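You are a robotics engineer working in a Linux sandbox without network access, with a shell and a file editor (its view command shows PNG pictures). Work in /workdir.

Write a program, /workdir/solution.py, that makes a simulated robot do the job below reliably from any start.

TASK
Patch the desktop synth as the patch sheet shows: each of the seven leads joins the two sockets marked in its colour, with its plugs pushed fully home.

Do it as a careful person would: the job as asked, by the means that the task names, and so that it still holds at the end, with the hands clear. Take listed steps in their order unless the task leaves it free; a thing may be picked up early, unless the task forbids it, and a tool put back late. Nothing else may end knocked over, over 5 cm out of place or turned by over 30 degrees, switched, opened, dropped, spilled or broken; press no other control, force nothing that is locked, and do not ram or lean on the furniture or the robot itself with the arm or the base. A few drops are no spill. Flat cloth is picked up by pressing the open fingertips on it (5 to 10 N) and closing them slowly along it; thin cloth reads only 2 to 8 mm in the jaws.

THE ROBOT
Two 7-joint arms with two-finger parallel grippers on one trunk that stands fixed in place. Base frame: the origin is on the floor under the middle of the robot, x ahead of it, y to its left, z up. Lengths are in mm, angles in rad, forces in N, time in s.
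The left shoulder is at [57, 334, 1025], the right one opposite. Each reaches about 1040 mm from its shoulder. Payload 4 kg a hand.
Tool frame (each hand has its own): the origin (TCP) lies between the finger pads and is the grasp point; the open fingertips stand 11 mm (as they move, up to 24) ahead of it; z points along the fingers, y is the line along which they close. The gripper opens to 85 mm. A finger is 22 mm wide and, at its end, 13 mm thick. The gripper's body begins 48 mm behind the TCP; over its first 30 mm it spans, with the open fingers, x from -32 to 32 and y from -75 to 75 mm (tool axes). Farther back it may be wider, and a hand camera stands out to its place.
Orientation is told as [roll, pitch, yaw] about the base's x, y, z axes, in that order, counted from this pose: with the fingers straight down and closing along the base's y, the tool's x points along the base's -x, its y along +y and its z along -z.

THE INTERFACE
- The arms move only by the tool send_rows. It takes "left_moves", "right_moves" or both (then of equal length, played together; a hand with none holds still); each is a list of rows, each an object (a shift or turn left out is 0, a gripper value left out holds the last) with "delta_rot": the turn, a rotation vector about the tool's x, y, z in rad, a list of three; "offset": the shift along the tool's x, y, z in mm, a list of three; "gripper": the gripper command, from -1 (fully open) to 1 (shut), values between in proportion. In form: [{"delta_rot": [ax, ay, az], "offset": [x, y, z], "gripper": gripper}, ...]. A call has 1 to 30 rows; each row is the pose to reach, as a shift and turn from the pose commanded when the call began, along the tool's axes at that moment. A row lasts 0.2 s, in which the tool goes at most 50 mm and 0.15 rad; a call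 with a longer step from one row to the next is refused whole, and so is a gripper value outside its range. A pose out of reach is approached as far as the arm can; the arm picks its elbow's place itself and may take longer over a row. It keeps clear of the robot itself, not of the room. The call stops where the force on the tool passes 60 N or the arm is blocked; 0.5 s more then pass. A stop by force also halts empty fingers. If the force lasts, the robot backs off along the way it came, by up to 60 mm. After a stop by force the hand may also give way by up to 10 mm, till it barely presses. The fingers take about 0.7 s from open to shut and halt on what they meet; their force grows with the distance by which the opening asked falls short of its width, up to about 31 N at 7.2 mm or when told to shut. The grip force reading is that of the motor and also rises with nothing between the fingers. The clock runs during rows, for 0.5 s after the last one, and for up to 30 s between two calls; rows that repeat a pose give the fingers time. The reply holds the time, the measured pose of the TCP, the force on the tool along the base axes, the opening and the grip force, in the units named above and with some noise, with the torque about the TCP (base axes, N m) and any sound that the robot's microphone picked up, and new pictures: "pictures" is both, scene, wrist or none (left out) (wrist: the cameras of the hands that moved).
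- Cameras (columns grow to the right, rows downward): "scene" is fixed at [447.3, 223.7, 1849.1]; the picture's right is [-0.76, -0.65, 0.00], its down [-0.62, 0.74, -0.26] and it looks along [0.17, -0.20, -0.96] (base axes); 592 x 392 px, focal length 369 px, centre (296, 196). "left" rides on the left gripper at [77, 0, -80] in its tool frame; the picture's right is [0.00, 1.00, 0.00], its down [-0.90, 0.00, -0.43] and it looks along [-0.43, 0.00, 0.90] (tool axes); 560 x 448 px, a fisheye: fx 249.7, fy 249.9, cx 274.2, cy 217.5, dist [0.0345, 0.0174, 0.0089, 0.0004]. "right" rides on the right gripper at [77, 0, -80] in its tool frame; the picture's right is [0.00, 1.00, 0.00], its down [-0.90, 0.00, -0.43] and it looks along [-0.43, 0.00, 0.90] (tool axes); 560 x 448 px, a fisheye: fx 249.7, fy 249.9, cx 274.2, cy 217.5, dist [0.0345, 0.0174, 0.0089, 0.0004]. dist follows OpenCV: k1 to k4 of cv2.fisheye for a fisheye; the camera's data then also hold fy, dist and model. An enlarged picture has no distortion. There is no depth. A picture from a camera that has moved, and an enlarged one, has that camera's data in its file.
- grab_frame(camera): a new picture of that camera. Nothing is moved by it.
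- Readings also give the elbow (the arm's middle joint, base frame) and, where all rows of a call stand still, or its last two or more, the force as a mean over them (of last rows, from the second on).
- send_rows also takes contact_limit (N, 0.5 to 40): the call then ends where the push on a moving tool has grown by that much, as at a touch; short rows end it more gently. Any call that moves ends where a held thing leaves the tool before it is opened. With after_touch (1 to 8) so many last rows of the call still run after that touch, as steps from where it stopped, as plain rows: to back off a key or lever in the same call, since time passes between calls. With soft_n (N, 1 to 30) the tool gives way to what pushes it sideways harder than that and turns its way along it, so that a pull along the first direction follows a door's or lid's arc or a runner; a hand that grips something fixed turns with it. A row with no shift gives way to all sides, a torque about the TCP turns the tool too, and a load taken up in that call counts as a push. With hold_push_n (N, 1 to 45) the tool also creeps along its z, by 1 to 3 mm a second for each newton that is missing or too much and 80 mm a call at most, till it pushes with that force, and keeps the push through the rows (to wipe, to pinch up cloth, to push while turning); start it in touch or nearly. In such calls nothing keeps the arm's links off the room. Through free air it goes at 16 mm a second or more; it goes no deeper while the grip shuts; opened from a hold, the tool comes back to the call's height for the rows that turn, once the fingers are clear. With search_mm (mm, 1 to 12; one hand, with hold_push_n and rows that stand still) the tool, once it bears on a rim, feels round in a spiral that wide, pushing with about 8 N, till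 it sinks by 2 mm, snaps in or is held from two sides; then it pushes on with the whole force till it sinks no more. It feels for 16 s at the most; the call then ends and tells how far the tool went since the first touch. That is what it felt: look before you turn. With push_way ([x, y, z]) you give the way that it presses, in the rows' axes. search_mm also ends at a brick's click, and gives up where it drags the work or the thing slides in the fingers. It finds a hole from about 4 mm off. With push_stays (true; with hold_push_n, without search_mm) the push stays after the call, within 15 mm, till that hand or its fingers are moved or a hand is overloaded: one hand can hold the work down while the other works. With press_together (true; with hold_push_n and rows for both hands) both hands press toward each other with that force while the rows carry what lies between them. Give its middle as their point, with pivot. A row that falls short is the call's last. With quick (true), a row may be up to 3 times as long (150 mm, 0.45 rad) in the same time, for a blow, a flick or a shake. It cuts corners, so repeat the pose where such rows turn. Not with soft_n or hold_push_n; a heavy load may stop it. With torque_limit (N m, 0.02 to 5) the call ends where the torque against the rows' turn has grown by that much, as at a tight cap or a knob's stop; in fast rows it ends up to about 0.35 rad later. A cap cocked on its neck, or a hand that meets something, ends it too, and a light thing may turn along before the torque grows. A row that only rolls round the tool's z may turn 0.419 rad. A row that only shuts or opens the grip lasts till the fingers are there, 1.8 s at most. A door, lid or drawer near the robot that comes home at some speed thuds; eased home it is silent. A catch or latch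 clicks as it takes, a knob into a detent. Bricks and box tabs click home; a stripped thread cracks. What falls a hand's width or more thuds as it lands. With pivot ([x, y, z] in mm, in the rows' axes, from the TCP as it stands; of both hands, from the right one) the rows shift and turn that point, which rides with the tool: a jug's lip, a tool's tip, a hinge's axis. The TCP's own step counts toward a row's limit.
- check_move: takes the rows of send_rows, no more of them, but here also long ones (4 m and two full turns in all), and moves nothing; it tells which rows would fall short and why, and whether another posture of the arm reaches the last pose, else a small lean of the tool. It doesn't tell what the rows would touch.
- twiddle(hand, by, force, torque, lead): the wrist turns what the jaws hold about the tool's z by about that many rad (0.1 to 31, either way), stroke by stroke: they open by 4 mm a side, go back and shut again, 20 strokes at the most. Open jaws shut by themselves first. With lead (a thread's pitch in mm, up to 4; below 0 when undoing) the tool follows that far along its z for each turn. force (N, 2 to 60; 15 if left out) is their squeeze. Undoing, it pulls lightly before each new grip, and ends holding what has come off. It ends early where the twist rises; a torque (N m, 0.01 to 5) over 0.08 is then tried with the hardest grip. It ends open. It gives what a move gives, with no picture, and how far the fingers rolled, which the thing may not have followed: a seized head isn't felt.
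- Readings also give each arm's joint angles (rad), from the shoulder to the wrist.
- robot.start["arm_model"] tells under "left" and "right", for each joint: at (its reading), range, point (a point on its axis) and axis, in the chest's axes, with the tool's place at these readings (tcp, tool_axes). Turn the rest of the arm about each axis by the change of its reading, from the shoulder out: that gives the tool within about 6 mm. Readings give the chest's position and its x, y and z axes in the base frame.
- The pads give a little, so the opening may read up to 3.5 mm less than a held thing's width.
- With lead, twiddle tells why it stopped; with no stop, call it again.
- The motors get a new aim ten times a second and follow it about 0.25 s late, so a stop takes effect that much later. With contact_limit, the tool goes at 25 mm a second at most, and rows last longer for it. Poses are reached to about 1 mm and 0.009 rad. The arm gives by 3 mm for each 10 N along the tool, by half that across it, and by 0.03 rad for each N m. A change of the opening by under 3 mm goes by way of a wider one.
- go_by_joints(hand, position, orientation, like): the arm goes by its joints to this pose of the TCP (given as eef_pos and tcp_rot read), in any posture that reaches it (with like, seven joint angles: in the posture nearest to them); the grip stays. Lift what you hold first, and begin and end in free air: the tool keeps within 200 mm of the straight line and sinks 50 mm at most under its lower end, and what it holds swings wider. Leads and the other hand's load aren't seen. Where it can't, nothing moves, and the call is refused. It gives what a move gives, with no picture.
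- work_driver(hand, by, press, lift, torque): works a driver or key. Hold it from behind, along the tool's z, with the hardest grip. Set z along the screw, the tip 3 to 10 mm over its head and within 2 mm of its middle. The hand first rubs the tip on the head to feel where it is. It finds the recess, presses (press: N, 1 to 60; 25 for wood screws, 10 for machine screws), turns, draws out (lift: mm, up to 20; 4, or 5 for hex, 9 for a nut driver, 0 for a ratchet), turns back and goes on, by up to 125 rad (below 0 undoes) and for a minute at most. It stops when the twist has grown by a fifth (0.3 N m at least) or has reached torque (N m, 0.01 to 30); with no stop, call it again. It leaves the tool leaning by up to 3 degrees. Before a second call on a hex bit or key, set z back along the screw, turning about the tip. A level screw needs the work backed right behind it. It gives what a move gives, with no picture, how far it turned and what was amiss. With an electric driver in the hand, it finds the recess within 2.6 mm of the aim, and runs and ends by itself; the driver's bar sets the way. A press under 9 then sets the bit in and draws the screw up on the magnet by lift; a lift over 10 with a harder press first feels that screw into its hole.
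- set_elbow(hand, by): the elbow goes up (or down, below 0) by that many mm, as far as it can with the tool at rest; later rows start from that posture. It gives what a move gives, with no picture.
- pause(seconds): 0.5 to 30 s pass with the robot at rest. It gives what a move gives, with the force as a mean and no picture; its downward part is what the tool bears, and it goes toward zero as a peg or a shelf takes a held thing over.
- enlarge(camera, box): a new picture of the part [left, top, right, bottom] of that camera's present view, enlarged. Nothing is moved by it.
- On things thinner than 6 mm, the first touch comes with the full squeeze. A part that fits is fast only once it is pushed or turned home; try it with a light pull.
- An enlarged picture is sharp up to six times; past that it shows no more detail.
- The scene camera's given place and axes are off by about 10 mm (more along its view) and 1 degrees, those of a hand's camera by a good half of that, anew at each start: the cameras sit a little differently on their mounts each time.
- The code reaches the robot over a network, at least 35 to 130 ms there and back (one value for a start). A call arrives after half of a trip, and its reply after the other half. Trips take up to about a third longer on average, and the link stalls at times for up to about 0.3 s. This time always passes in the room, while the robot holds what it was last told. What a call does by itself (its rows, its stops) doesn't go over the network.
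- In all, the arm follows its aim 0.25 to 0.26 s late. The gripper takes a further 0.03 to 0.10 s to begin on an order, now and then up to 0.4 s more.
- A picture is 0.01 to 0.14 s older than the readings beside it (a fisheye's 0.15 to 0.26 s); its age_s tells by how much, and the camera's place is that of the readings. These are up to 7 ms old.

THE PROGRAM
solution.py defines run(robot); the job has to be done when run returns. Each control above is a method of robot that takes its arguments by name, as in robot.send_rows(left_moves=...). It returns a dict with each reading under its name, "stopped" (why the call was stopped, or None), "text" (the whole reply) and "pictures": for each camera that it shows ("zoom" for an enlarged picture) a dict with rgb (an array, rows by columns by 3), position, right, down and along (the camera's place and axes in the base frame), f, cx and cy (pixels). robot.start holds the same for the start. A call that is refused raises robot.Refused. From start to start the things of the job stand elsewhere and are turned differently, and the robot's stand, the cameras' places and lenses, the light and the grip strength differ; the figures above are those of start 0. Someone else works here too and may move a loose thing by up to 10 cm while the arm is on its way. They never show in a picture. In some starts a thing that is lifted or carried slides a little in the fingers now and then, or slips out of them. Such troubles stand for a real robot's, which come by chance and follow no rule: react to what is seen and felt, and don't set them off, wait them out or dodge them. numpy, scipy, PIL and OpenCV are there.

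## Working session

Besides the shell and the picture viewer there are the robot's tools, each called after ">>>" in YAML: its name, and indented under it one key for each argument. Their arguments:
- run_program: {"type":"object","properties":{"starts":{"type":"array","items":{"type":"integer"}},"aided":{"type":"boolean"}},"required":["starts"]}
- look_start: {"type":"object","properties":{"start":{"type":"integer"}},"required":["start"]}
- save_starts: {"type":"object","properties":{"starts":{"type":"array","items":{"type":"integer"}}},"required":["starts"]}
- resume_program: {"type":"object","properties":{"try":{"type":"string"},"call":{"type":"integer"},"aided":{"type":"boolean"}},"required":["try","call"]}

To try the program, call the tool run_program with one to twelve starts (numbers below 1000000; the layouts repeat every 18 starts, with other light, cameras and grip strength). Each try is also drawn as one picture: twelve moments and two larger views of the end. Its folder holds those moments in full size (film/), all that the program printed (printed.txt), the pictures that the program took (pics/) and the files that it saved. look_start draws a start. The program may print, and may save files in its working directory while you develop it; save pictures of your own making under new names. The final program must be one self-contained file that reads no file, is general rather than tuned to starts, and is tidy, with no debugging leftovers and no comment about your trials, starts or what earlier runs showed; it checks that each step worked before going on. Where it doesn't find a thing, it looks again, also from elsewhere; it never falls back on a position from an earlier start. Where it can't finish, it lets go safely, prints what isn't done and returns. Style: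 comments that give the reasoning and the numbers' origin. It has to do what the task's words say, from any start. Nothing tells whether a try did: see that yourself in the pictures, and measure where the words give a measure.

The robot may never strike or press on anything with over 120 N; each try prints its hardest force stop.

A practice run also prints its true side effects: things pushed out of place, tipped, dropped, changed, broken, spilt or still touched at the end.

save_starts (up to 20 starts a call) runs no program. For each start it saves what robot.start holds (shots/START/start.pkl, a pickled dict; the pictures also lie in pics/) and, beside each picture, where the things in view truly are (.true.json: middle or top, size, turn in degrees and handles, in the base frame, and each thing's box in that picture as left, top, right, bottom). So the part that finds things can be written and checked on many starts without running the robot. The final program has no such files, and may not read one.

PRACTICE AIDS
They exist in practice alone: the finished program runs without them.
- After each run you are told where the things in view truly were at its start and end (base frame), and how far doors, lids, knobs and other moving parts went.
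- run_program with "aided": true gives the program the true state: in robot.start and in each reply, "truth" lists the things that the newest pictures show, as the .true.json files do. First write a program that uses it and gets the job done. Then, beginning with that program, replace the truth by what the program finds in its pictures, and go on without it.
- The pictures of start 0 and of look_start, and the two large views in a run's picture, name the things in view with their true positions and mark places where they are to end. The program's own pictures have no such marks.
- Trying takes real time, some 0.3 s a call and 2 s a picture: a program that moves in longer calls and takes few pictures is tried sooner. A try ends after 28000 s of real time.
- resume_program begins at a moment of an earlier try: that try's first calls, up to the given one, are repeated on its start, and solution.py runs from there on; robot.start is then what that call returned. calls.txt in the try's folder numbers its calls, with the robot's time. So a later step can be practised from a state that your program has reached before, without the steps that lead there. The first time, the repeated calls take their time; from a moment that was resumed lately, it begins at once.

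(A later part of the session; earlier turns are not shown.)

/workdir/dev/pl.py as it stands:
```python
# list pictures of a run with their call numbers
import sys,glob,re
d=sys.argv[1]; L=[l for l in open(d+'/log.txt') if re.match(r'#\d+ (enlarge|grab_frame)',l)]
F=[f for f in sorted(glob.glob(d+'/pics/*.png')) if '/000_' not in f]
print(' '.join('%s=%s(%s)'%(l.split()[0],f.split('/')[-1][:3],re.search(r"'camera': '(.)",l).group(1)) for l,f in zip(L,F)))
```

>>> run_program:
  starts: [0,3,8,12,15,16]
  aided: true

```text
start 0: the program ran to its end; ended at 0 s after 1 calls; force stops 0; side effects: none; picture: runs/011_start0/film.png
truly, at the start (base frame, mm): red synth lead middle [798.0, 206.0, 747.0]; red synth plug middle [699.0, 175.0, 748.0], turned -64.0 degrees; red synth plug middle [703.0, 236.0, 747.0], turned -93.0 degrees; yellow synth lead middle [587.0, -139.0, 743.0]; yellow synth plug middle [551.0, -46.0, 747.0], turned 174.0 degrees; yellow synth plug middle [594.0, -39.0, 747.0], turned 68.0 degrees; white synth lead middle [831.0, -365.0, 743.0]; white synth plug middle [733.0, -385.0, 747.0], turned -96.0 degrees; white synth plug middle [734.0, -341.0, 747.0], turned 93.0 degrees; green synth lead middle [692.0, -317.0, 743.0]; green synth plug middle [596.0, -353.0, 747.0], turned -95.0 degrees; green synth plug middle [595.0, -309.0, 747.0], turned 125.0 degrees; blue synth lead middle [733.0, 456.0, 743.0]; blue synth plug middle [657.0, 391.0, 747.0], turned -83.0 degrees; blue synth plug middle [636.0, 430.0, 747.0], turned 135.0 degrees; orange synth lead middle [664.0, -422.0, 743.0]
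truly, at the end (base frame, mm): red synth lead middle [798.0, 206.0, 747.0]; red synth plug middle [699.0, 175.0, 748.0], turned -64.0 degrees; red synth plug middle [703.0, 236.0, 747.0], turned -93.0 degrees; yellow synth lead middle [587.0, -139.0, 743.0]; yellow synth plug middle [551.0, -46.0, 747.0], turned 174.0 degrees; yellow synth plug middle [594.0, -39.0, 747.0], turned 68.0 degrees; white synth lead middle [831.0, -365.0, 743.0]; white synth plug middle [733.0, -385.0, 747.0], turned -96.0 degrees; white synth plug middle [734.0, -341.0, 747.0], turned 93.0 degrees; green synth lead middle [692.0, -317.0, 743.0]; green synth plug middle [596.0, -353.0, 747.0], turned -95.0 degrees; green synth plug middle [595.0, -309.0, 747.0], turned 125.0 degrees; blue synth lead middle [733.0, 456.0, 743.0]; blue synth plug middle [657.0, 391.0, 747.0], turned -83.0 degrees; blue synth plug middle [636.0, 430.0, 747.0], turned 135.0 degrees; orange synth lead middle [664.0, -422.0, 743.0]

start 3: the program ran to its end; ended at 1644 s after 943 calls; force stops 0; side effects: desk synth tipped; desk synth on the floor; synth yellow lead a on the floor; synth green lead a on the floor; synth green lead b on the floor; synth orange lead a on the floor; picture: runs/011_start3/film.png
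truly, at the start (base frame, mm): red synth lead middle [725.0, 284.0, 743.0]; red synth plug middle [632.0, 248.0, 747.0], turned -101.0 degrees; red synth plug middle [625.0, 291.0, 747.0], turned 112.0 degrees; yellow synth lead middle [581.0, -10.0, 743.0]; yellow synth plug middle [548.0, 84.0, 747.0], turned 172.0 degrees; yellow synth plug middle [592.0, 89.0, 747.0], turned 66.0 degrees; white synth lead middle [716.0, -326.0, 747.0]; white synth plug middle [628.0, -363.0, 747.0], turned -67.0 degrees; white synth plug middle [623.0, -322.0, 749.0], turned -74.0 degrees; green synth lead middle [654.0, -250.0, 744.0]; green synth plug middle [571.0, -237.0, 747.0], turned -102.0 degrees; green synth plug middle [572.0, -193.0, 747.0], turned 95.0 degrees; blue synth lead middle [755.0, 350.0, 743.0]; blue synth plug middle [658.0, 373.0, 747.0], turned -136.0 degrees; blue synth plug middle [677.0, 412.0, 747.0], turned 82.0 degrees; orange synth lead middle [674.0, -441.0, 743.0]
truly, at the end (base frame, mm): red synth lead middle [853.0, -233.0, 750.0]; red synth plug middle [849.0, -185.0, 748.0], turned 7.0 degrees; red synth plug middle [853.0, -123.0, 754.0], turned -35.0 degrees; yellow synth lead middle [567.0, 82.0, 82.0]; yellow synth plug middle [652.0, 134.0, 8.0], turned -40.0 degrees; yellow synth plug middle [554.0, 13.0, 105.0], turned 5.0 degrees; white synth lead middle [652.0, -114.0, 744.0]; white synth plug middle [620.0, -197.0, 747.0], turned -74.0 degrees; white synth plug middle [589.0, -165.0, 747.0], turned -175.0 degrees; green synth lead middle [462.0, -29.0, 16.0]; green synth plug middle [431.0, -56.0, 38.0], turned 71.0 degrees; green synth plug middle [488.0, -46.0, 59.0], turned -116.0 degrees; blue synth lead middle [586.0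, -236.0, 750.0]; blue synth plug middle [558.0, -318.0, 747.0], turned 23.0 degrees; blue synth plug middle [532.0, -140.0, 747.0], turned -149.0 degrees; orange synth lead middle [380.0, -192.0, 5.0]
solution.py:528: RuntimeWarning: invalid value encountered in sqrt
  rim = radius * (sign * np.sqrt(1 - lean ** 2) * side + lean * toward)

start 8: the program ran to its end; ended at 1110 s after 615 calls; force stops 0; side effects: none; picture: runs/011_start8/film.png
truly, at the start (base frame, mm): red synth lead middle [748.0, 287.0, 743.0]; red synth plug middle [652.0, 260.0, 747.0], turned -107.0 degrees; red synth plug middle [650.0, 304.0, 747.0], turned 106.0 degrees; yellow synth lead middle [559.0, -24.0, 743.0]; yellow synth plug middle [556.0, 76.0, 747.0], turned 154.0 degrees; yellow synth plug middle [599.0, 68.0, 747.0], turned 48.0 degrees; white synth lead middle [689.0, -353.0, 745.0]; white synth plug middle [598.0, -395.0, 747.0], turned 103.0 degrees; white synth plug middle [589.0, -358.0, 747.0], turned 97.0 degrees; green synth lead middle [665.0, -322.0, 743.0]; green synth plug middle [566.0, -303.0, 747.0], turned -121.0 degrees; green synth plug middle [584.0, -263.0, 747.0], turned 85.0 degrees; blue synth lead middle [777.0, 442.0, 743.0]; blue synth plug middle [689.0, 395.0, 747.0], turned -95.0 degrees; blue synth plug middle [677.0, 438.0, 747.0], turned 123.0 degrees; orange synth lead middle [771.0, -476.0, 743.0]
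truly, at the end (base frame, mm): red synth lead middle [724.0, 56.0, 870.0]; red synth plug middle [668.0, 59.0, 803.0], turned 60.0 degrees; red synth plug middle [714.0, 99.0, 803.0], turned -102.0 degrees; yellow synth lead middle [725.0, 2.0, 867.0]; yellow synth plug middle [715.0, 59.0, 803.0], turned -134.0 degrees; yellow synth plug middle [669.0, -21.0, 803.0], turned 132.0 degrees; white synth lead middle [508.0, -179.0, 758.0]; white synth plug middle [582.0, -155.0, 747.0], turned -99.0 degrees; white synth plug middle [565.0, -123.0, 747.0], turned -76.0 degrees; green synth lead middle [716.0, 29.0, 842.0]; green synth plug middle [715.0, -21.0, 803.0], turned 102.0 degrees; green synth plug middle [668.0, 19.0, 803.0], turned -62.0 degrees; blue synth lead middle [724.0, -146.0, 854.0]; blue synth plug middle [669.0, -141.0, 803.0], turned 66.0 degrees; blue synth plug middle [715.0, -101.0, 803.0], turned -109.0 degrees; orange synth lead middle [656.0, -140.0, 849.0]

start 12: the program ran to its end; ended at 892 s after 584 calls; force stops 0; side effects: desk synth was pushed out of place; synth orange lead a is still touched; synth orange lead b is still touched; synth green lead is still touched; synth orange lead is still touched; picture: runs/011_start12/film.png
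truly, at the start (base frame, mm): red synth lead middle [788.0, 336.0, 743.0]; red synth plug middle [692.0, 309.0, 747.0], turned -107.0 degrees; red synth plug middle [689.0, 353.0, 747.0], turned 107.0 degrees; yellow synth lead middle [562.0, -44.0, 743.0]; yellow synth plug middle [555.0, 55.0, 747.0], turned 156.0 degrees; yellow synth plug middle [599.0, 49.0, 747.0], turned 50.0 degrees; white synth lead middle [776.0, -339.0, 743.0]; white synth plug middle [676.0, -346.0, 747.0], turned -121.0 degrees; white synth plug middle [683.0, -302.0, 747.0], turned 119.0 degrees; green synth lead middle [666.0, -230.0, 743.0]; green synth plug middle [573.0, -267.0, 747.0], turned -103.0 degrees; green synth plug middle [566.0, -224.0, 747.0], turned 138.0 degrees; blue synth lead middle [701.0, 410.0, 743.0]; blue synth plug middle [601.0, 417.0, 747.0], turned -127.0 degrees; blue synth plug middle [614.0, 459.0, 747.0], turned 91.0 degrees; orange synth lead middle [678.0, -474.0, 743.0]
truly, at the end (base frame, mm): red synth lead middle [788.0, 336.0, 743.0]; red synth plug middle [692.0, 309.0, 747.0], turned -107.0 degrees; red synth plug middle [689.0, 353.0, 747.0], turned 107.0 degrees; yellow synth lead middle [591.0, -104.0, 831.0]; yellow synth plug middle [521.0, -37.0, 803.0], turned -2.0 degrees; yellow synth plug middle [544.0, -94.0, 805.0], turned 64.0 degrees; white synth lead middle [776.0, -342.0, 743.0]; white synth plug middle [676.0, -345.0, 747.0], turned -110.0 degrees; white synth plug middle [683.0, -324.0, 747.0], turned 94.0 degrees; green synth lead middle [594.0, -99.0, 886.0]; green synth plug middle [614.0, -123.0, 809.0], turned 156.0 degrees; green synth plug middle [545.0, -138.0, 837.0], turned -3.0 degrees; blue synth lead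 middle [701.0, 410.0, 743.0]; blue synth plug middle [601.0, 417.0, 747.0], turned -127.0 degrees; blue synth plug middle [614.0, 459.0, 747.0], turned 91.0 degrees; orange synth lead middle [569.0, -106.0, 980.0]

start 15: the program ran to its end; ended at 1646 s after 941 calls; force stops 0; side effects: synth yellow lead a on the floor; synth yellow lead b on the floor; synth orange lead a on the floor; synth orange lead b on the floor; desk synth was pushed out of place; synth red lead a is still touched; picture: runs/011_start15/film.png
truly, at the start (base frame, mm): red synth lead middle [809.0, 391.0, 743.0]; red synth plug middle [722.0, 342.0, 747.0], turned -91.0 degrees; red synth plug middle [710.0, 383.0, 747.0], turned 114.0 degrees; yellow synth lead middle [572.0, 42.0, 743.0]; yellow synth plug middle [555.0, 140.0, 747.0], turned 162.0 degrees; yellow synth plug middle [599.0, 138.0, 747.0], turned 56.0 degrees; white synth lead middle [692.0, -253.0, 743.0]; white synth plug middle [598.0, -289.0, 747.0], turned -104.0 degrees; white synth plug middle [592.0, -245.0, 747.0], turned 136.0 degrees; green synth lead middle [683.0, -174.0, 743.0]; green synth plug middle [587.0, -202.0, 747.0], turned -108.0 degrees; green synth plug middle [584.0, -159.0, 747.0], turned 132.0 degrees; blue synth lead middle [670.0, 412.0, 743.0]; blue synth plug middle [573.0, 386.0, 747.0], turned -112.0 degrees; blue synth plug middle [572.0, 430.0, 747.0], turned 109.0 degrees; orange synth lead middle [728.0, -358.0, 743.0]
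truly, at the end (base frame, mm): red synth lead middle [582.0, 61.0, 816.0]; red synth plug middle [576.0, -28.0, 829.0], turned 104.0 degrees; red synth plug middle [584.0, 50.0, 747.0], turned -126.0 degrees; yellow synth lead middle [493.0, 294.0, 11.0]; yellow synth plug middle [443.0, 372.0, 7.0], turned -18.0 degrees; yellow synth plug middle [450.0, 243.0, 7.0], turned 111.0 degrees; white synth lead middle [706.0, -294.0, 744.0]; white synth plug middle [605.0, -285.0, 747.0], turned 77.0 degrees; white synth plug middle [618.0, -260.0, 747.0], turned 85.0 degrees; green synth lead middle [563.0, -254.0, 764.0]; green synth plug middle [537.0, -153.0, 747.0], turned 36.0 degrees; green synth plug middle [608.0, -235.0, 751.0], turned -29.0 degrees; blue synth lead middle [630.0, -154.0, 804.0]; blue synth plug middle [579.0, -198.0, 764.0], turned 11.0 degrees; blue synth plug middle [599.0, -53.0, 804.0], turned -134.0 degrees; orange synth lead middle [303.0, 213.0, 4.0]

start 16: the program ran to its end; ended at 1808 s after 1091 calls; force stops 0; side effects: synth blue lead a on the floor; synth blue lead b on the floor; desk synth was pushed out of place; picture: runs/011_start16/film.png
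truly, at the start (base frame, mm): red synth lead middle [767.0, 379.0, 743.0]; red synth plug middle [669.0, 353.0, 747.0], turned -103.0 degrees; red synth plug middle [669.0, 397.0, 747.0], turned 121.0 degrees; yellow synth lead middle [617.0, -57.0, 743.0]; yellow synth plug middle [556.0, 22.0, 747.0], turned -170.0 degrees; yellow synth plug middle [596.0, 41.0, 747.0], turned 86.0 degrees; white synth lead middle [704.0, -267.0, 743.0]; white synth plug middle [607.0, -294.0, 747.0], turned -109.0 degrees; white synth plug middle [605.0, -250.0, 747.0], turned 131.0 degrees; green synth lead middle [668.0, -156.0, 743.0]; green synth plug middle [572.0, -172.0, 747.0], turned -101.0 degrees; green synth plug middle [570.0, -128.0, 747.0], turned 99.0 degrees; blue synth lead middle [798.0, 422.0, 745.0]; blue synth plug middle [708.0, 466.0, 747.0], turned -123.0 degrees; blue synth plug middle [736.0, 500.0, 747.0], turned -130.0 degrees; orange synth lead middle [694.0, -389.0, 743.0]
truly, at the end (base frame, mm): red synth lead middle [631.0, 91.0, 769.0]; red synth plug middle [603.0, -7.0, 803.0], turned 10.0 degrees; red synth plug middle [609.0, 60.0, 748.0], turned 27.0 degrees; yellow synth lead middle [613.0, -101.0, 805.0]; yellow synth plug middle [652.0, 3.0, 802.0], turned -177.0 degrees; yellow synth plug middle [636.0, -69.0, 802.0], turned 0.0 degrees; white synth lead middle [698.0, -302.0, 743.0]; white synth plug middle [602.0, -295.0, 747.0], turned -149.0 degrees; white synth plug middle [602.0, -270.0, 747.0], turned 85.0 degrees; green synth lead middle [560.0, -68.0, 845.0]; green synth plug middle [601.0, -78.0, 804.0], turned 146.0 degrees; green synth plug middle [540.0, -82.0, 803.0], turned -45.0 degrees; blue synth lead middle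 [344.0, -113.0, 18.0]; blue synth plug middle [407.0, -42.0, 7.0], turned -48.0 degrees; blue synth plug middle [393.0, -144.0, 7.0], turned -157.0 degrees; orange synth lead middle [683.0, -51.0, 783.0]
```

```bash
cd /workdir; cat runs/011_start0/log.txt | head -30; for s in 3 8 12 15 16; do echo "=== $s"; grep -E "^(LEAD|TROUBLE|RESULT|Traceback|synth|lying)|pushed" runs/011_start$s/log.txt | cut -c1-170 | head -42; done
```

```text
Traceback (most recent call last):
  File "solution.py", line 1629, in run
    b.survey()
    ~~~~~~~~^^
  File "solution.py", line 1014, in survey
    first = self.find_synth()
  File "solution.py", line 918, in find_synth
    self.rest(OTHER[h])
    ~~~~~~~~~^^^^^^^^^^
  File "solution.py", line 892, in rest
    self.jump(h, p, tool_axes(20, self.heading(h, p, 30)))
    ~~~~~~~~~^^^^^^^^^^^^^^^^^^^^^^^^^^^^^^^^^^^^^^^^^^^^^
  File "solution.py", line 797, in jump
    raise Trouble(f"the {h} hand finds no clear way to {p.round()}")
<run_path>.Trouble: the left hand finds no clear way to [ 480.  270. 1060.]

#1 enlarge t= {'camera': 'scene', 'box': [150, 60, 450, 300]}
=== 3
synth [708.532, -54.499, 795.851, 0.057] 0.41 wall -565.4987742802349 {'red': [0, 9], 'yellow': [1, 11], 'white': [2, 12], 'green': [3, 10], 'blue': [5, 14], 'orange': [6
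lying {'red': 2, 'yellow': 2, 'white': 2, 'green': 2, 'orange': 2, 'purple': 2, 'blue': 2} ('green', 'yellow', 'orange', 'blue', 'purple', 'white', 'red')
LEAD green {'left': 10, 'right': 3} {'left': (34, np.float64(-43.02813607619551)), 'right': (34, np.float64(39.19914618268143))} t 88.2
  pushed left green [1.7, -2.4, -0.4] [0.4, -1.8, 1.1] snap True pitch 46 heading -43
  pushed right green [0.756, 0.687, -1.133] [-0.9, 0.2, 2.9] snap True pitch 38 heading 39
RESULT green True
LEAD yellow {'left': 1, 'right': 11} {'left': (34, np.float64(-38.439544366205425)), 'right': (34, np.float64(40.556533097356805))} t 188.1
TROUBLE yellow the dangling yellow plug does not keep still t 277.9
TROUBLE yellow the dangling yellow plug does not keep still t 315.2
TROUBLE yellow the dangling yellow plug does not keep still t 351.1
  pushed right yellow [0.9, 1.0, -1.8] [0.7, 0.3, 0.7] snap True pitch 43 heading 41
  pushed left yellow [-0.4, 0.1, -2.9] [0.5, -1.0, 1.2] snap True pitch 41 heading -38
RESULT yellow True
LEAD orange {'left': 6, 'right': 15} {'left': (34, np.float64(-50.7935083371525)), 'right': (34, np.float64(42.39794027859722))} t 412.6
  pushed left orange [0.308, -0.191, -0.988] [-0.8, 0.5, 3.0] snap True pitch 44 heading -51
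  pushed right orange [0.943, 1.09, -1.217] [0.2, 0.8, -0.8] snap True pitch 30 heading 42
RESULT orange True
LEAD blue {'left': 5, 'right': 14} {'left': (34, np.float64(-48.59717639694052)), 'right': (34, np.float64(37.83969724326892))} t 538.5
TROUBLE blue the left hand fell short of [ 606. -104.  969.] t 601.7
  pushed left blue [6.9, -9.6, 16.0] [-0.4, 0.0, 1.2] snap False pitch 23 heading -49
TROUBLE blue the left jaws closed to 2.9 mm, not on a barrel t 641.1
TROUBLE blue stopped (right hand): the arm was blocked; the commanded pose is now the measured one t 645.7
  pushed left blue [1.0, -1.6, -26.0] [-3.2, 2.9, 9.8] snap False pitch 40 heading -49
TROUBLE blue the left jaws closed to 0.3 mm, not on a barrel t 689.1
  pushed left blue [1.9, 1.0, -25.8] [-2.3, 2.2, 8.7] snap False pitch 41 heading -49
TROUBLE blue the left jaws closed to 0.1 mm, not on a barrel t 737.6
  pushed left blue [1.3, -1.8, -26.1] [-2.9, 0.9, 7.9] snap False pitch 41 heading -49
TROUBLE blue the left jaws closed to 0.0 mm, not on a barrel t 784.8
  pushed left blue [1.7, 1.2, -26.3] [-2.7, 1.6, 9.1] snap False pitch 40 heading -49
TROUBLE blue the left jaws closed to 0.0 mm, not on a barrel t 834.1
  pushed left blue [0.5, 0.1, -26.0] [-2.5, 1.8, 8.5] snap False pitch 40 heading -49
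TROUBLE blue the left jaws closed to 0.0 mm, not on a barrel t 887.0
RESULT blue False
LEAD purple {'left': 13, 'right': 7} {'left': (34, np.float64(-50.63967891765338)), 'right': (34, np.float64(41.79643000254125))} t 908.0
TROUBLE purple the left fingers met something beside the purple plug t 927.1
TROUBLE purple the left fingers met something beside the purple plug t 946.5
TROUBLE purple the left fingers met something beside the purple plug t 970.2
TROUBLE purple the left fingers met something beside the purple plug t 990.4
TROUBLE purple the left fingers met something beside the purple plug t 1009.7
TROUBLE purple the left fingers met something beside the purple plug t 1029.5
TROUBLE purple the left fingers met something beside the purple plug t 1043.4
TROUBLE purple the left fingers met something beside the purple plug t 1062.0
=== 8
synth [691.972, -40.905, 795.019, -0.001] 0.28 wall -567.9047337761453 {'red': [0, 9], 'yellow': [1, 11], 'white': [2, 12], 'green': [3, 10], 'blue': [5, 14], 'orange': [
lying {'red': 2, 'yellow': 2, 'white': 2, 'green': 2, 'orange': 2, 'purple': 2, 'blue': 2} ('yellow', 'green', 'orange', 'blue', 'white', 'red', 'purple')
LEAD yellow {'left': 1, 'right': 11} {'left': (34, np.float64(-37.84603554037239)), 'right': (34, np.float64(42.14087986019334))} t 86.2
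TROUBLE yellow the dangling yellow plug does not keep still t 176.6
  pushed right yellow [1.9, 0.8, -1.2] [1.4, 0.1, 0.7] snap True pitch 43 heading 42
  pushed left yellow [0.578, -0.806, 0.0] [-1.0, -0.2, 3.3] snap True pitch 45 heading -38
RESULT yellow True
LEAD green {'left': 10, 'right': 3} {'left': (34, np.float64(-42.41206696955898)), 'right': (34, np.float64(40.48682393867061))} t 251.2
  pushed left green [1.113, -0.675, -0.13] [-0.4, -1.4, -0.7] snap True pitch 33 heading -42
  pushed right green [2.0, 1.0, -1.1] [3.0, 2.6, 1.9] snap True pitch 35 heading 40
RESULT green True
LEAD orange {'left': 6, 'right': 15} {'left': (34, np.float64(-50.99854107468792)), 'right': (34, np.float64(44.099957306655035))} t 371.1
  pushed left orange [0.628, -0.767, 0.119] [0.5, 0.1, 1.6] snap True pitch 40 heading -51
  pushed right orange [1.455, 0.747, -1.121] [2.0, 0.3, -0.4] snap True pitch 34 heading 44
RESULT orange True
LEAD blue {'left': 5, 'right': 14} {'left': (34, np.float64(-48.64162858172695)), 'right': (34, np.float64(39.5656316919641))} t 488.1
  pushed left blue [1.0, -1.0, -3.6] [0.9, -3.4, 1.0] snap True pitch 35 heading -49
  pushed right blue [-0.7, -0.5, 14.5] [-1.8, 0.6, 3.8] snap False pitch 29 heading 40
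  pushed right blue [-0.1, 0.9, -2.0] [-1.5, 1.0, 2.4] snap True pitch 34 heading 40
RESULT blue True
LEAD white {'left': 2, 'right': 12} {'left': (34, np.float64(-40.749326863882146)), 'right': (34, np.float64(39.098057854255224))} t 610.5
  pushed left white [1.2, -2.0, 4.5] [0.4, -3.1, 2.9] snap False pitch 35 heading -41
  pushed left white [0.5, -0.5, 19.4] [-1.3, 0.7, 0.9] snap False pitch 34 heading -41
TROUBLE white the white plug did not go into its socket t 699.7
TROUBLE white the dangling white plug went out of sight t 725.6
TROUBLE white the dangling white plug went out of sight t 747.2
TROUBLE white the dangling white plug went out of sight t 767.8
TROUBLE white the dangling white plug went out of sight t 790.8
TROUBLE white the dangling white plug went out of sight t 813.3
TROUBLE white the dangling white plug went out of sight t 834.5
TROUBLE white the dangling white plug went out of sight t 855.6
RESULT white False
LEAD red {'left': 0, 'right': 9} {'left': (34, np.float64(-41.81383371967627)), 'right': (34, np.float64(47.75262826094729))} t 869.4
  pushed right red [2.8, 2.4, -2.2] [1.0, 1.7, 0.5] snap True pitch 34 heading 48
  pushed left red [1.3, -2.6, -1.1] [0.4, -1.9, 2.0] snap True pitch 35 heading -42
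RESULT red True
LEAD purple {'left': 13, 'right': 7} {'left': (34, np.float64(-50.58600545323948)), 'right': (34, np.float64(43.14450803472733))} t 981.1
  pushed left purple [0.8, -1.6, -0.4] [0.2, -0.2, 2.2] snap True pitch 33 heading -51
  pushed right purple [0.363, -0.031, -0.589] [0.0, -1.2, 1.8] snap True pitch 35 heading 43
RESULT purple True
=== 12
synth [699.678, 2.233, 794.678, -0.091] 0.27 wall -516.7670080434257 {'red': [0, 9], 'yellow': [1, 11], 'white': [2, 12], 'green': [3, 10], 'blue': [5, 14], 'orange': [6,
lying {'yellow': 2, 'white': 2, 'green': 2, 'purple': 2, 'orange': 2, 'red': 2, 'blue': 2} ('yellow', 'green', 'orange', 'blue', 'white', 'red', 'purple')
LEAD yellow {'left': 1, 'right': 11} {'left': (34, np.float64(-40.68768373562935)), 'right': (34, np.float64(45.06828446311651))} t 84.2
TROUBLE yellow the dangling yellow plug does not keep still t 159.2
  pushed right yellow [1.5, 0.0, -1.7] [0.9, -0.8, 0.7] snap True pitch 39 heading 45
  pushed left yellow [2.7, -2.0, -0.9] [0.3, -0.8, 0.8] snap True pitch 39 heading -41
RESULT yellow True
LEAD green {'left': 10, 'right': 3} {'left': (34, np.float64(-37.92110077579103)), 'right': (34, np.float64(43.051325419989574))} t 226.1
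  pushed right green [1.8, 1.2, -2.6] [1.2, 0.5, 0.5] snap True pitch 34 heading 43
  pushed left green [3.1, -2.5, -1.0] [3.8, -0.8, 0.8] snap True pitch 33 heading -38
RESULT green True
LEAD orange {'left': 6, 'right': 15} {'left': (34, np.float64(-48.187053211973286)), 'right': (34, np.float64(40.26250422551186))} t 334.1
TROUBLE orange the orange plug did not go into its socket t 423.0
TROUBLE orange the orange plug did not go into its socket t 506.6
TROUBLE orange the orange plug did not go into its socket t 571.1
TROUBLE orange the orange plug did not go into its socket t 639.9
TROUBLE orange the orange plug did not go into its socket t 706.5
TROUBLE orange the orange plug did not go into its socket t 765.9
TROUBLE orange the orange plug did not go into its socket t 826.8
TROUBLE orange the orange plug did not go into its socket t 887.3
Traceback (most recent call last):
=== 15
synth [696.985, 58.944, 794.036, -0.001] 0.53 wall -468.05553078427727 {'red': [0, 9], 'yellow': [1, 11], 'white': [2, 12], 'green': [3, 10], 'blue': [5, 14], 'orange': [
lying {'yellow': 2, 'white': 2, 'green': 2, 'blue': 2, 'orange': 2, 'purple': 2, 'red': 2} ('yellow', 'green', 'orange', 'blue', 'white', 'red', 'purple')
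LEAD yellow {'left': 1, 'right': 11} {'left': (34, np.float64(-44.948926421706695)), 'right': (34, np.float64(49.05306231606046))} t 79.2
  pushed right yellow [1.7, 1.4, -1.3] [1.5, 1.8, 0.3] snap True pitch 39 heading 49
  pushed left yellow [1.9, -2.4, -1.7] [1.6, -2.1, 1.0] snap True pitch 34 heading -45
RESULT yellow True
LEAD green {'left': 10, 'right': 3} {'left': (34, np.float64(-41.39030469950119)), 'right': (34, np.float64(47.15288078015303))} t 174.5
  pushed right green [1.6, 2.2, -2.8] [0.6, 0.8, 1.4] snap True pitch 34 heading 47
  pushed left green [1.7, -1.2, -1.1] [2.7, -2.3, 1.0] snap True pitch 34 heading -41
RESULT green True
LEAD orange {'left': 6, 'right': 15} {'left': (34, np.float64(-44.671240488496906)), 'right': (34, np.float64(37.52498923948164))} t 275.4
  pushed left orange [1.3, -0.3, -13.7] [-0.5, 1.3, 2.4] snap False pitch 39 heading -45
TROUBLE orange the left jaws closed to 4.7 mm, not on a barrel t 371.8
TROUBLE orange stopped (right hand): the arm was blocked (hand on something outside); the commanded pose is now the measured one t 374.7
TROUBLE orange no orange plug was seen dangling t 414.6
TROUBLE orange the orange lead was not found t 436.2
TROUBLE orange the orange lead was not found t 470.1
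TROUBLE orange the orange lead was not found t 503.3
TROUBLE orange the orange lead was not found t 537.1
TROUBLE orange the orange lead was not found t 570.8
RESULT orange False
LEAD blue {'left': 5, 'right': 14} {'left': (34, np.float64(-41.983663371878855)), 'right': (34, np.float64(40.641864999059436))} t 570.8
  pushed left blue [0.5, -0.4, -26.0] [-4.6, 2.0, 9.3] snap False pitch 33 heading -42
TROUBLE blue the left jaws closed to 0.0 mm, not on a barrel t 641.6
  pushed left blue [1.2, -1.8, -25.9] [-1.8, 1.5, 11.1] snap False pitch 36 heading -42
TROUBLE blue the left jaws closed to 0.0 mm, not on a barrel t 690.8
  pushed left blue [0.4, 0.2, -25.8] [-4.6, 1.4, 11.5] snap False pitch 38 heading -42
TROUBLE blue the left jaws closed to 0.0 mm, not on a barrel t 745.5
  pushed left blue [0.5, -0.2, -26.1] [-2.9, 1.5, 11.9] snap False pitch 36 heading -42
TROUBLE blue the left jaws closed to 0.0 mm, not on a barrel t 794.8
  pushed left blue [0.8, -0.2, -25.9] [-3.0, 2.5, 11.4] snap False pitch 40 heading -42
TROUBLE blue the left jaws closed to 0.2 mm, not on a barrel t 845.4
  pushed left blue [0.3, 0.5, -25.7] [-4.4, 1.4, 11.9] snap False pitch 40 heading -42
TROUBLE blue the left jaws closed to 0.2 mm, not on a barrel t 895.2
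  pushed left blue [-0.4, -1.2, -31.3] [-0.9, 0.9, 4.9] snap False pitch 41 heading -42
TROUBLE blue the left jaws closed to 0.0 mm, not on a barrel t 945.6
  pushed left blue [1.6, -0.2, -25.7] [-3.3, 1.5, 12.2] snap False pitch 45 heading -42
TROUBLE blue the left jaws closed to 0.0 mm, not on a barrel t 1000.4
RESULT blue False
LEAD white {'left': 2, 'right': 12} {'left': (34, np.float64(-40.135062195916404)), 'right': (34, np.float64(46.407593901583226))} t 1020.1
TROUBLE white the right fingers met something beside the white plug t 1040.5
TROUBLE white the right fingers met something beside the white plug t 1060.9
=== 16
synth [715.822, 53.137, 794.098, 0.064] 0.9 wall -469.8634376568899 {'red': [0, 9], 'yellow': [1, 11], 'white': [2, 12], 'green': [3, 10], 'blue': [5, 14], 'orange': [6, 
lying {'yellow': 2, 'white': 2, 'green': 2, 'orange': 2, 'purple': 2, 'red': 2, 'blue': 2} ('green', 'yellow', 'orange', 'blue', 'purple', 'white', 'red')
LEAD green {'left': 10, 'right': 3} {'left': (34, np.float64(-41.49769404487884)), 'right': (34, np.float64(46.147044257902124))} t 85.0
  pushed right green [1.9, 2.6, -2.3] [2.9, 2.5, 1.2] snap True pitch 42 heading 46
  pushed left green [4.7, -3.1, -13.3] [-2.4, 0.7, 2.1] snap True pitch 36 heading -41
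RESULT green True
LEAD yellow {'left': 1, 'right': 11} {'left': (34, np.float64(-44.98994866728938)), 'right': (34, np.float64(47.76408462503481))} t 199.5
  pushed right yellow [2.1, 1.9, -2.1] [1.7, 1.2, -0.7] snap True pitch 43 heading 48
  pushed left yellow [-0.1, -0.6, -6.5] [4.2, -1.0, -6.8] snap True pitch 35 heading -45
RESULT yellow True
LEAD orange {'left': 6, 'right': 15} {'left': (34, np.float64(-43.949648643094676)), 'right': (34, np.float64(43.04639850186203))} t 315.1
TROUBLE orange the orange plug did not go into its socket t 439.3
TROUBLE orange the dangling orange plug does not keep still t 487.0
TROUBLE orange no orange plug was seen dangling t 513.1
TROUBLE orange the orange plug is no longer where it was t 534.4
TROUBLE orange no orange plug was seen dangling t 611.1
TROUBLE orange the orange plug is no longer where it was t 626.1
TROUBLE orange the orange plug is no longer where it was t 642.6
TROUBLE orange the orange plug is no longer where it was t 659.9
RESULT orange False
LEAD blue {'left': 5, 'right': 14} {'left': (34, np.float64(-41.424462314480905)), 'right': (34, np.float64(39.16621041087018))} t 659.9
TROUBLE blue the dangling blue plug went out of sight t 709.1
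TROUBLE blue the dangling blue plug went out of sight t 727.8
TROUBLE blue the dangling blue plug went out of sight t 743.3
TROUBLE blue the dangling blue plug does not keep still t 813.8
TROUBLE blue the dangling blue plug went out of sight t 825.1
  pushed left blue [1.0, -0.7, -25.4] [-1.4, 0.5, 9.5] snap False pitch 40 heading -41
TROUBLE blue the left jaws closed to 0.1 mm, not on a barrel t 862.0
TROUBLE blue the dangling blue plug went out of sight t 892.5
TROUBLE blue the dangling blue plug went out of sight t 941.3
RESULT blue False
LEAD purple {'left': 13, 'right': 7} {'left': (34, np.float64(-43.24762570129363)), 'right': (34, np.float64(41.972291297229035))} t 953.9
TROUBLE purple the dangling purple plug went out of sight t 992.2
TROUBLE purple the dangling purple plug went out of sight t 1005.2
TROUBLE purple the dangling purple plug went out of sight t 1018.3
TROUBLE purple the dangling purple plug went out of sight t 1031.6
TROUBLE purple the dangling purple plug went out of sight t 1044.8
TROUBLE purple the dangling purple plug went out of sight t 1058.4
TROUBLE purple the dangling purple plug went out of sight t 1071.6
TROUBLE purple the dangling purple plug went out of sight t 1084.6
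RESULT purple False
LEAD white {'left': 2, 'right': 12} {'left': (34, np.float64(-40.04076829188755)), 'right': (34, np.float64(45.0318088781493))} t 1099.2
```

```bash
cd /workdir
awk '/^LEAD orange/{f=1} f{print} /TROUBLE orange/{if(f)exit}' runs/011_start12/log.txt | sed 's/ q\[[^]]*\] e\[[^]]*\]//g' | cut -c1-260
```

```text
LEAD orange {'left': 6, 'right': 15} {'left': (34, np.float64(-48.187053211973286)), 'right': (34, np.float64(40.26250422551186))} t 334.1
#188 go_by_joints t=337.9  | l [480.2, 270.9, 1060.0] F[0.0, -0.5, -0.1] w28.4
#189 send_rows t=339.3  | r [480.0, -268.5, 1059.9] F[-0.5, 1.5, -0.7] w85.1
#190 go_by_joints t=342.3  | r [620.4, -443.1, 923.3] F[-0.3, 0.1, 0.7] w85.1
#191 enlarge t= {'camera': 'right', 'box': [175, 32, 410, 256]}
   grasp [608.0, -420.2, 764.7] right 0 [0.205, 0.166, 0.166, 0.085, 0.0, 0.0, 0.0]
   grasp [608.0, -420.2, 764.7] right 180 [0.12, 0.048, 0.166, 0.085, 0.45, 0.0, 0.0]
#192 go_by_joints t=345.1  | r [608.4, -420.0, 844.1] F[-1.1, 0.2, 0.0] w85.1
#193 send_rows t=346.4  | r [608.4, -420.1, 844.2] F[0.5, 0.6, -0.7] w36.1
#194 enlarge t= {'camera': 'right', 'box': [173, 105, 374, 294]}
#195 send_rows t=347.9  | r [607.8, -420.9, 786.9] F[-0.4, -0.5, -0.2] w36.1
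#196 send_rows t=349.4 {'contact_limit': 8} | r [607.1, -420.2, 764.0] F[0.2, -0.1, 0.2] w36.1
#197 send_rows t=350.6  | r [607.1, -420.2, 764.5] F[-0.5, -1.0, 0.9] w13.8
#198 send_rows t=352.7  | r [609.2, -419.4, 874.7] F[-0.5, 0.5, -0.8] w13.8
#199 send_rows t=357.3  | r [559.4, -351.0, 1069.1] F[-0.3, -0.4, -1.2] w13.8
#200 send_rows t=359.5  | r [564.5, -191.7, 1069.6] F[0.0, -0.3, -0.6] w13.8
#201 send_rows t=360.9  | l [480.4, 271.0, 1060.0] F[-1.0, 0.3, 0.1] w85.2
#202 go_by_joints t=365.0  | l [660.7, -11.5, 912.0] F[0.9, 0.2, 0.3] w85.2
#203 pause t=367.1 {'seconds': 1.5}
#204 enlarge t= {'camera': 'left', 'box': [21, 63, 239, 312]}
  hanging left [([598.8, -114.6, 827.3], [0.047, -0.088, -0.995], 1.0, 0.89)] 
#205 send_rows t=369.8  | l [587.9, -60.6, 850.7] F[7.8, 13.1, 0.2] w58.0
#206 enlarge t= {'camera': 'left', 'box': [202, 146, 292, 330]}
  hanging left [([598.4, -117.4, 827.7], [0.047, -0.067, -0.997], 1.0, 0.87)] 
#207 send_rows t=372.1  | l [588.6, -109.4, 838.8] F[2.4, 14.6, 1.5] w57.6
#208 enlarge t= {'camera': 'left', 'box': [224, 120, 347, 372]}
  hanging left [([600.1, -126.6, 825.7], [0.054, -0.076, -0.996], 0.94, 0.82)] 
#209 send_rows t=374.1  | l [571.2, -90.3, 849.2] F[0.1, 0.0, 0.6] w56.1
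#210 enlarge t= {'camera': 'left', 'box': [245, 124, 347, 337]}
  hanging left [([597.0, -120.6, 826.4], [0.038, -0.094, -0.995], 0.99, 0.84)] 
#211 pause t=376.8 {'seconds': 1.3}
#212 send_rows t=377.8  | l [575.7, -80.9, 844.4] F[-0.6, -1.1, -0.3] w56.1
#213 enlarge t= {'camera': 'left', 'box': [228, 135, 324, 340]}
  hanging left [([598.5, -117.5, 826.7], [0.042, -0.068, -0.997], 0.99, 0.88)] 
#214 pause t=380.5 {'seconds': 1.3}
#215 send_rows t=381.3  | l [576.4, -77.4, 846.7] F[-1.1, 0.5, -1.4] w56.1
#216 enlarge t= {'camera': 'left', 'box': [228, 136, 323, 337]}
  hanging left [([598.8, -117.8, 827.5], [0.041, -0.067, -0.997], 0.99, 0.88)] 
#217 send_rows t=383.3  | l [596.7, -103.4, 837.4] F[-0.1, 5.3, -0.2] w56.7
#218 enlarge t= {'camera': 'left', 'box': [206, 116, 323, 375]}
  hanging left [([598.8, -118.3, 826.9], [0.041, -0.067, -0.997], 0.99, 0.87)] 
#219 send_rows t=384.9  | l [596.0, -105.3, 838.3] F[0.8, 7.8, -0.2] w56.7
#220 send_rows t=386.4  | l [601.0, -96.7, 838.8] F[3.8, 17.0, 2.1] w13.7
#221 send_rows t=389.7  | l [555.4, -43.7, 1040.8] F[0.0, -0.1, -0.8] w13.7 | r [569.0, -136.7, 859.7] F[0.1, 0.3, 0.0] w13.8 heard: pop, pop
#222 send_rows t=391.1  | r [570.4, -137.4, 859.3] F[3.7, 0.0, -1.5] w85.2
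#223 send_rows t=392.7  | r [546.3, -161.4, 908.6] F[-0.3, 0.2, 0.5] w85.2
#224 go_by_joints t=394.9  | r [624.7, -241.0, 913.0] F[0.0, 0.1, 0.2] w85.2
#225 pause t=397.0 {'seconds': 1.5}
#226 enlarge t= {'camera': 'right', 'box': [308, 65, 494, 308]}
  hanging right [([575.0, -101.0, 848.1], [0.013, 0.135, -0.991], 0.91, 0.83), ([578.5, -77.8, 901.7], [0.181, 0.301, -0.936], 0.44, 0.59)] 
#227 send_rows t=400.1  | r [544.1, -132.2, 869.2] F[1.0, -1.7, 0.3] w56.1
#228 enlarge t= {'camera': 'right', 'box': [233, 144, 331, 330]}
  hanging right [([577.1, -95.7, 860.2], [-0.002, 0.04, -0.999], 0.84, 0.74)] 
#229 pause t=402.9 {'seconds': 1.3}
#230 send_rows t=404.2  | r [548.1, -124.4, 888.7] F[-0.9, -0.2, -0.2] w56.4
#231 enlarge t= {'camera': 'right', 'box': [234, 144, 330, 326]}
  hanging right [([576.8, -95.9, 849.2], [0.003, 0.043, -0.999], 0.95, 0.95)] 
#232 pause t=406.6 {'seconds': 1.3}
#233 send_rows t=407.5  | r [548.0, -122.7, 878.3] F[0.0, 1.9, 3.0] w56.4
#234 enlarge t= {'camera': 'right', 'box': [231, 141, 328, 324]}
  hanging right [([576.4, -96.0, 849.0], [-0.002, 0.041, -0.999], 0.95, 0.96)] 
#235 send_rows t=409.1  | r [568.2, -104.9, 858.6] F[-0.8, 0.0, 0.5] w56.4
#236 enlarge t= {'camera': 'right', 'box': [224, 134, 343, 361]}
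  hanging right [([576.9, -95.8, 850.2], [0.005, 0.044, -0.999], 0.91, 0.94)] 
#237 send_rows t=410.6  | r [570.6, -102.4, 862.0] F[-1.0, 0.6, -0.1] w56.4
#238 send_rows t=412.5  | r [572.2, -105.9, 863.2] F[-0.2, -4.3, 0.7] w13.9
#239 send_rows t=414.4  | l [586.2, 5.2, 960.8] F[0.2, -1.2, -0.5] w13.7 | r [576.2, -139.2, 966.5] F[0.2, 0.8, -0.4] w13.9 heard: pop
#240 send_rows t=417.0  | l [702.2, -88.1, 943.1] F[-0.7, -0.3, 0.2] w13.7 | r [691.3, -223.3, 944.0] F[0.5, -0.4, 0.1] w13.9
#241 send_rows t=418.6  | l [702.5, -84.8, 886.0] F[0.4, 0.6, 0.1] w13.7
#242 enlarge t= {'camera': 'left', 'box': [195, 79, 359, 347]}
  in hand left [14.0, -0.0, 40.3] [0.676, 0.0, 0.737] -> [([14.7, 0.0, 43.5], [0.675, -0.004, 0.738], 0.91), ([14.7, 0.0, 43.5], [0.675, -0.004, 0.738], 0.91)] 
  rings [[-1.4, -2.1]]
#243 send_rows t=421.6 {'contact_limit': 40} | l [703.3, -85.4, 907.3] F[-0.9, 0.0, 0.1] w13.7
#244 send_rows t=423.0  | l [700.1, -87.0, 946.8] F[-0.8, -0.6, -0.8] w13.7
TROUBLE orange the orange plug did not go into its socket t 423.0
```

View /workdir/runs/011_start8/film.png

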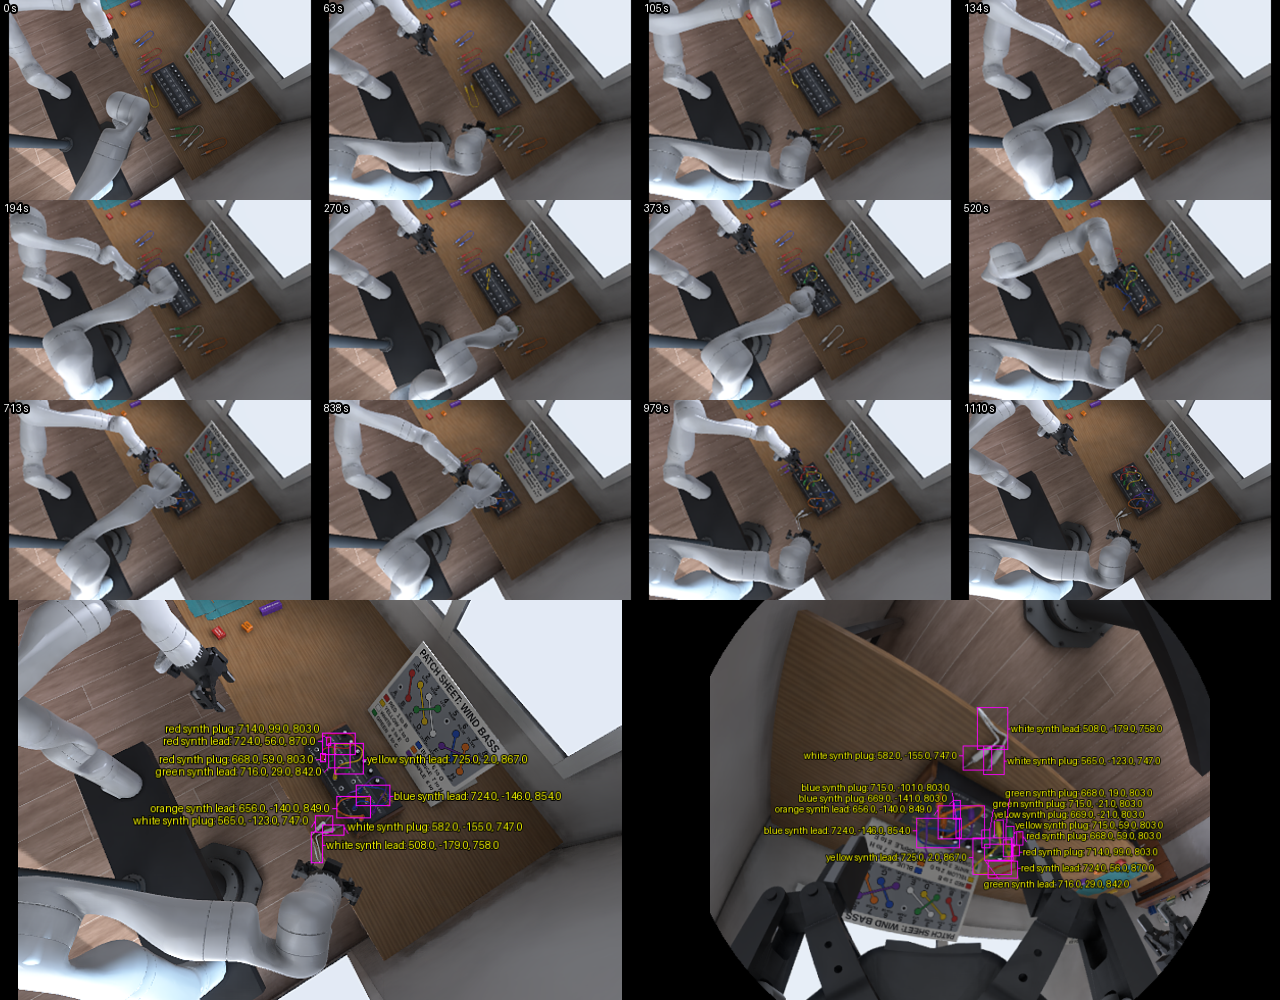

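```bash
cd /workdir && python dev/pl.py runs/011_start12 | head -70 | tail -45; ls runs/011_start12/film runs/011_start12/pics | head -30; ls runs/011_start8/pics | tail -8
```

```text
#2=003(r) #4=005(r) #5=006(r) #7=009(r) #9=011(r) #11=014(r) #15=020(l) #16=021(l) #18=023(l) #20=026(l) #22=028(l) #25=032(r) #27=035(r) #28=036(r) #30=038(r) #31=039(r) #34=043(l) #36=046(l) #38=048(l) #41=052(l) #49=062(r) #51=064(r) #53=067(r) #60=076(l) #62=078(l) #64=080(l) #67=084(l) #70=087(l) #73=091(l) #75=093(l) #77=095(l) #80=099(l) #83=102(l) #88=108(l) #90=110(l) #92=113(l) #95=116(l) #98=119(l) #101=123(l) #103=125(l) #108=131(r) #113=136(r) #119=143(l) #125=150(l) #131=157(r) #134=161(r) #144=172(l) #146=174(l) #148=176(l) #156=185(r) #158=188(r) #161=191(r) #163=193(r) #168=199(r) #173=204(r) #179=211(l) #185=217(l) #191=224(r) #194=227(r) #204=238(l) #206=240(l) #208=243(l) #210=245(l) #213=248(l) #216=251(l) #218=253(l) #226=262(r) #228=264(r) #231=267(r) #234=270(r) #236=272(r) #242=279(l) #251=288(l) #253=291(l) #256=294(l) #258=296(l) #265=303(l) #267=305(l) #269=307(l) #274=313(l) #308=349(l) #310=351(l) #313=354(l) #318=359(l) #353=396(l) #355=398(l) #357=400(l) #359=402(l) #362=405(l) #364=407(l) #369=413(l) #405=450(l) #407=452(l) #410=455(l) #415=460(l) #455=502(l) #457=504(l) #459=506(l) #464=511(l) #498=546(l) #500=548(l) #502=550(l) #507=556(l) #543=593(l) #545=595(l) #547=597(l) #552=602(l) #584=635(s)
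runs/011_start12/film:
00_0s.png
01_53s.png
02_84s.png
03_126s.png
04_159s.png
05_226s.png
06_281s.png
07_393s.png
08_489s.png
09_672s.png
10_787s.png
11_892s.png

runs/011_start12/pics:
000_left.json
000_left.png
000_right.json
000_right.png
000_scene.json
000_scene.png
003_zoom.json
003_zoom.png
005_zoom.json
005_zoom.png
006_right.json
006_right.png
009_zoom.json
009_zoom.png
011_zoom.json
656_zoom.json
656_zoom.png
663_zoom.json
663_zoom.png
667_zoom.json
667_zoom.png
669_zoom.json
669_zoom.png
```

```bash
cd /workdir && cat dev/mont.py; R=runs/011_start12/pics; python dev/mont.py v/a.png 4 0.6 $R/204_zoom.png $R/217_zoom.png $R/238_zoom.png $R/240_zoom.png $R/243_zoom.png $R/245_zoom.png $R/262_zoom.png $R/279_zoom.png;  R=runs/011_start8/pics; python dev/mont.py v/b.png 2 1.2 $R/663_zoom.png $R/667_zoom.png $R/669_zoom.png
```

```text
import sys,cv2,numpy as np
# mont.py out cols scale files...
out,cols,sc=sys.argv[1],int(sys.argv[2]),float(sys.argv[3])
ims=[]
for f in sys.argv[4:]:
    i=cv2.imread(f); i=cv2.resize(i,None,fx=sc,fy=sc,interpolation=cv2.INTER_AREA if sc<1 else cv2.INTER_CUBIC)
    i=np.clip(255*(i/255.)**0.8,0,255).astype(np.uint8)
    cv2.putText(i,f.split('/')[-1][:-4],(3,14),0,0.5,(0,255,255),1); ims.append(i)
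H=max(i.shape[0] for i in ims); W=max(i.shape[1] for i in ims)
rows=(len(ims)+cols-1)//cols
o=np.zeros((rows*H,cols*W,3),np.uint8)
for k,i in enumerate(ims): o[k//cols*H:k//cols*H+i.shape[0],k%cols*W:k%cols*W+i.shape[1]]=i
cv2.imwrite(out,o)
```

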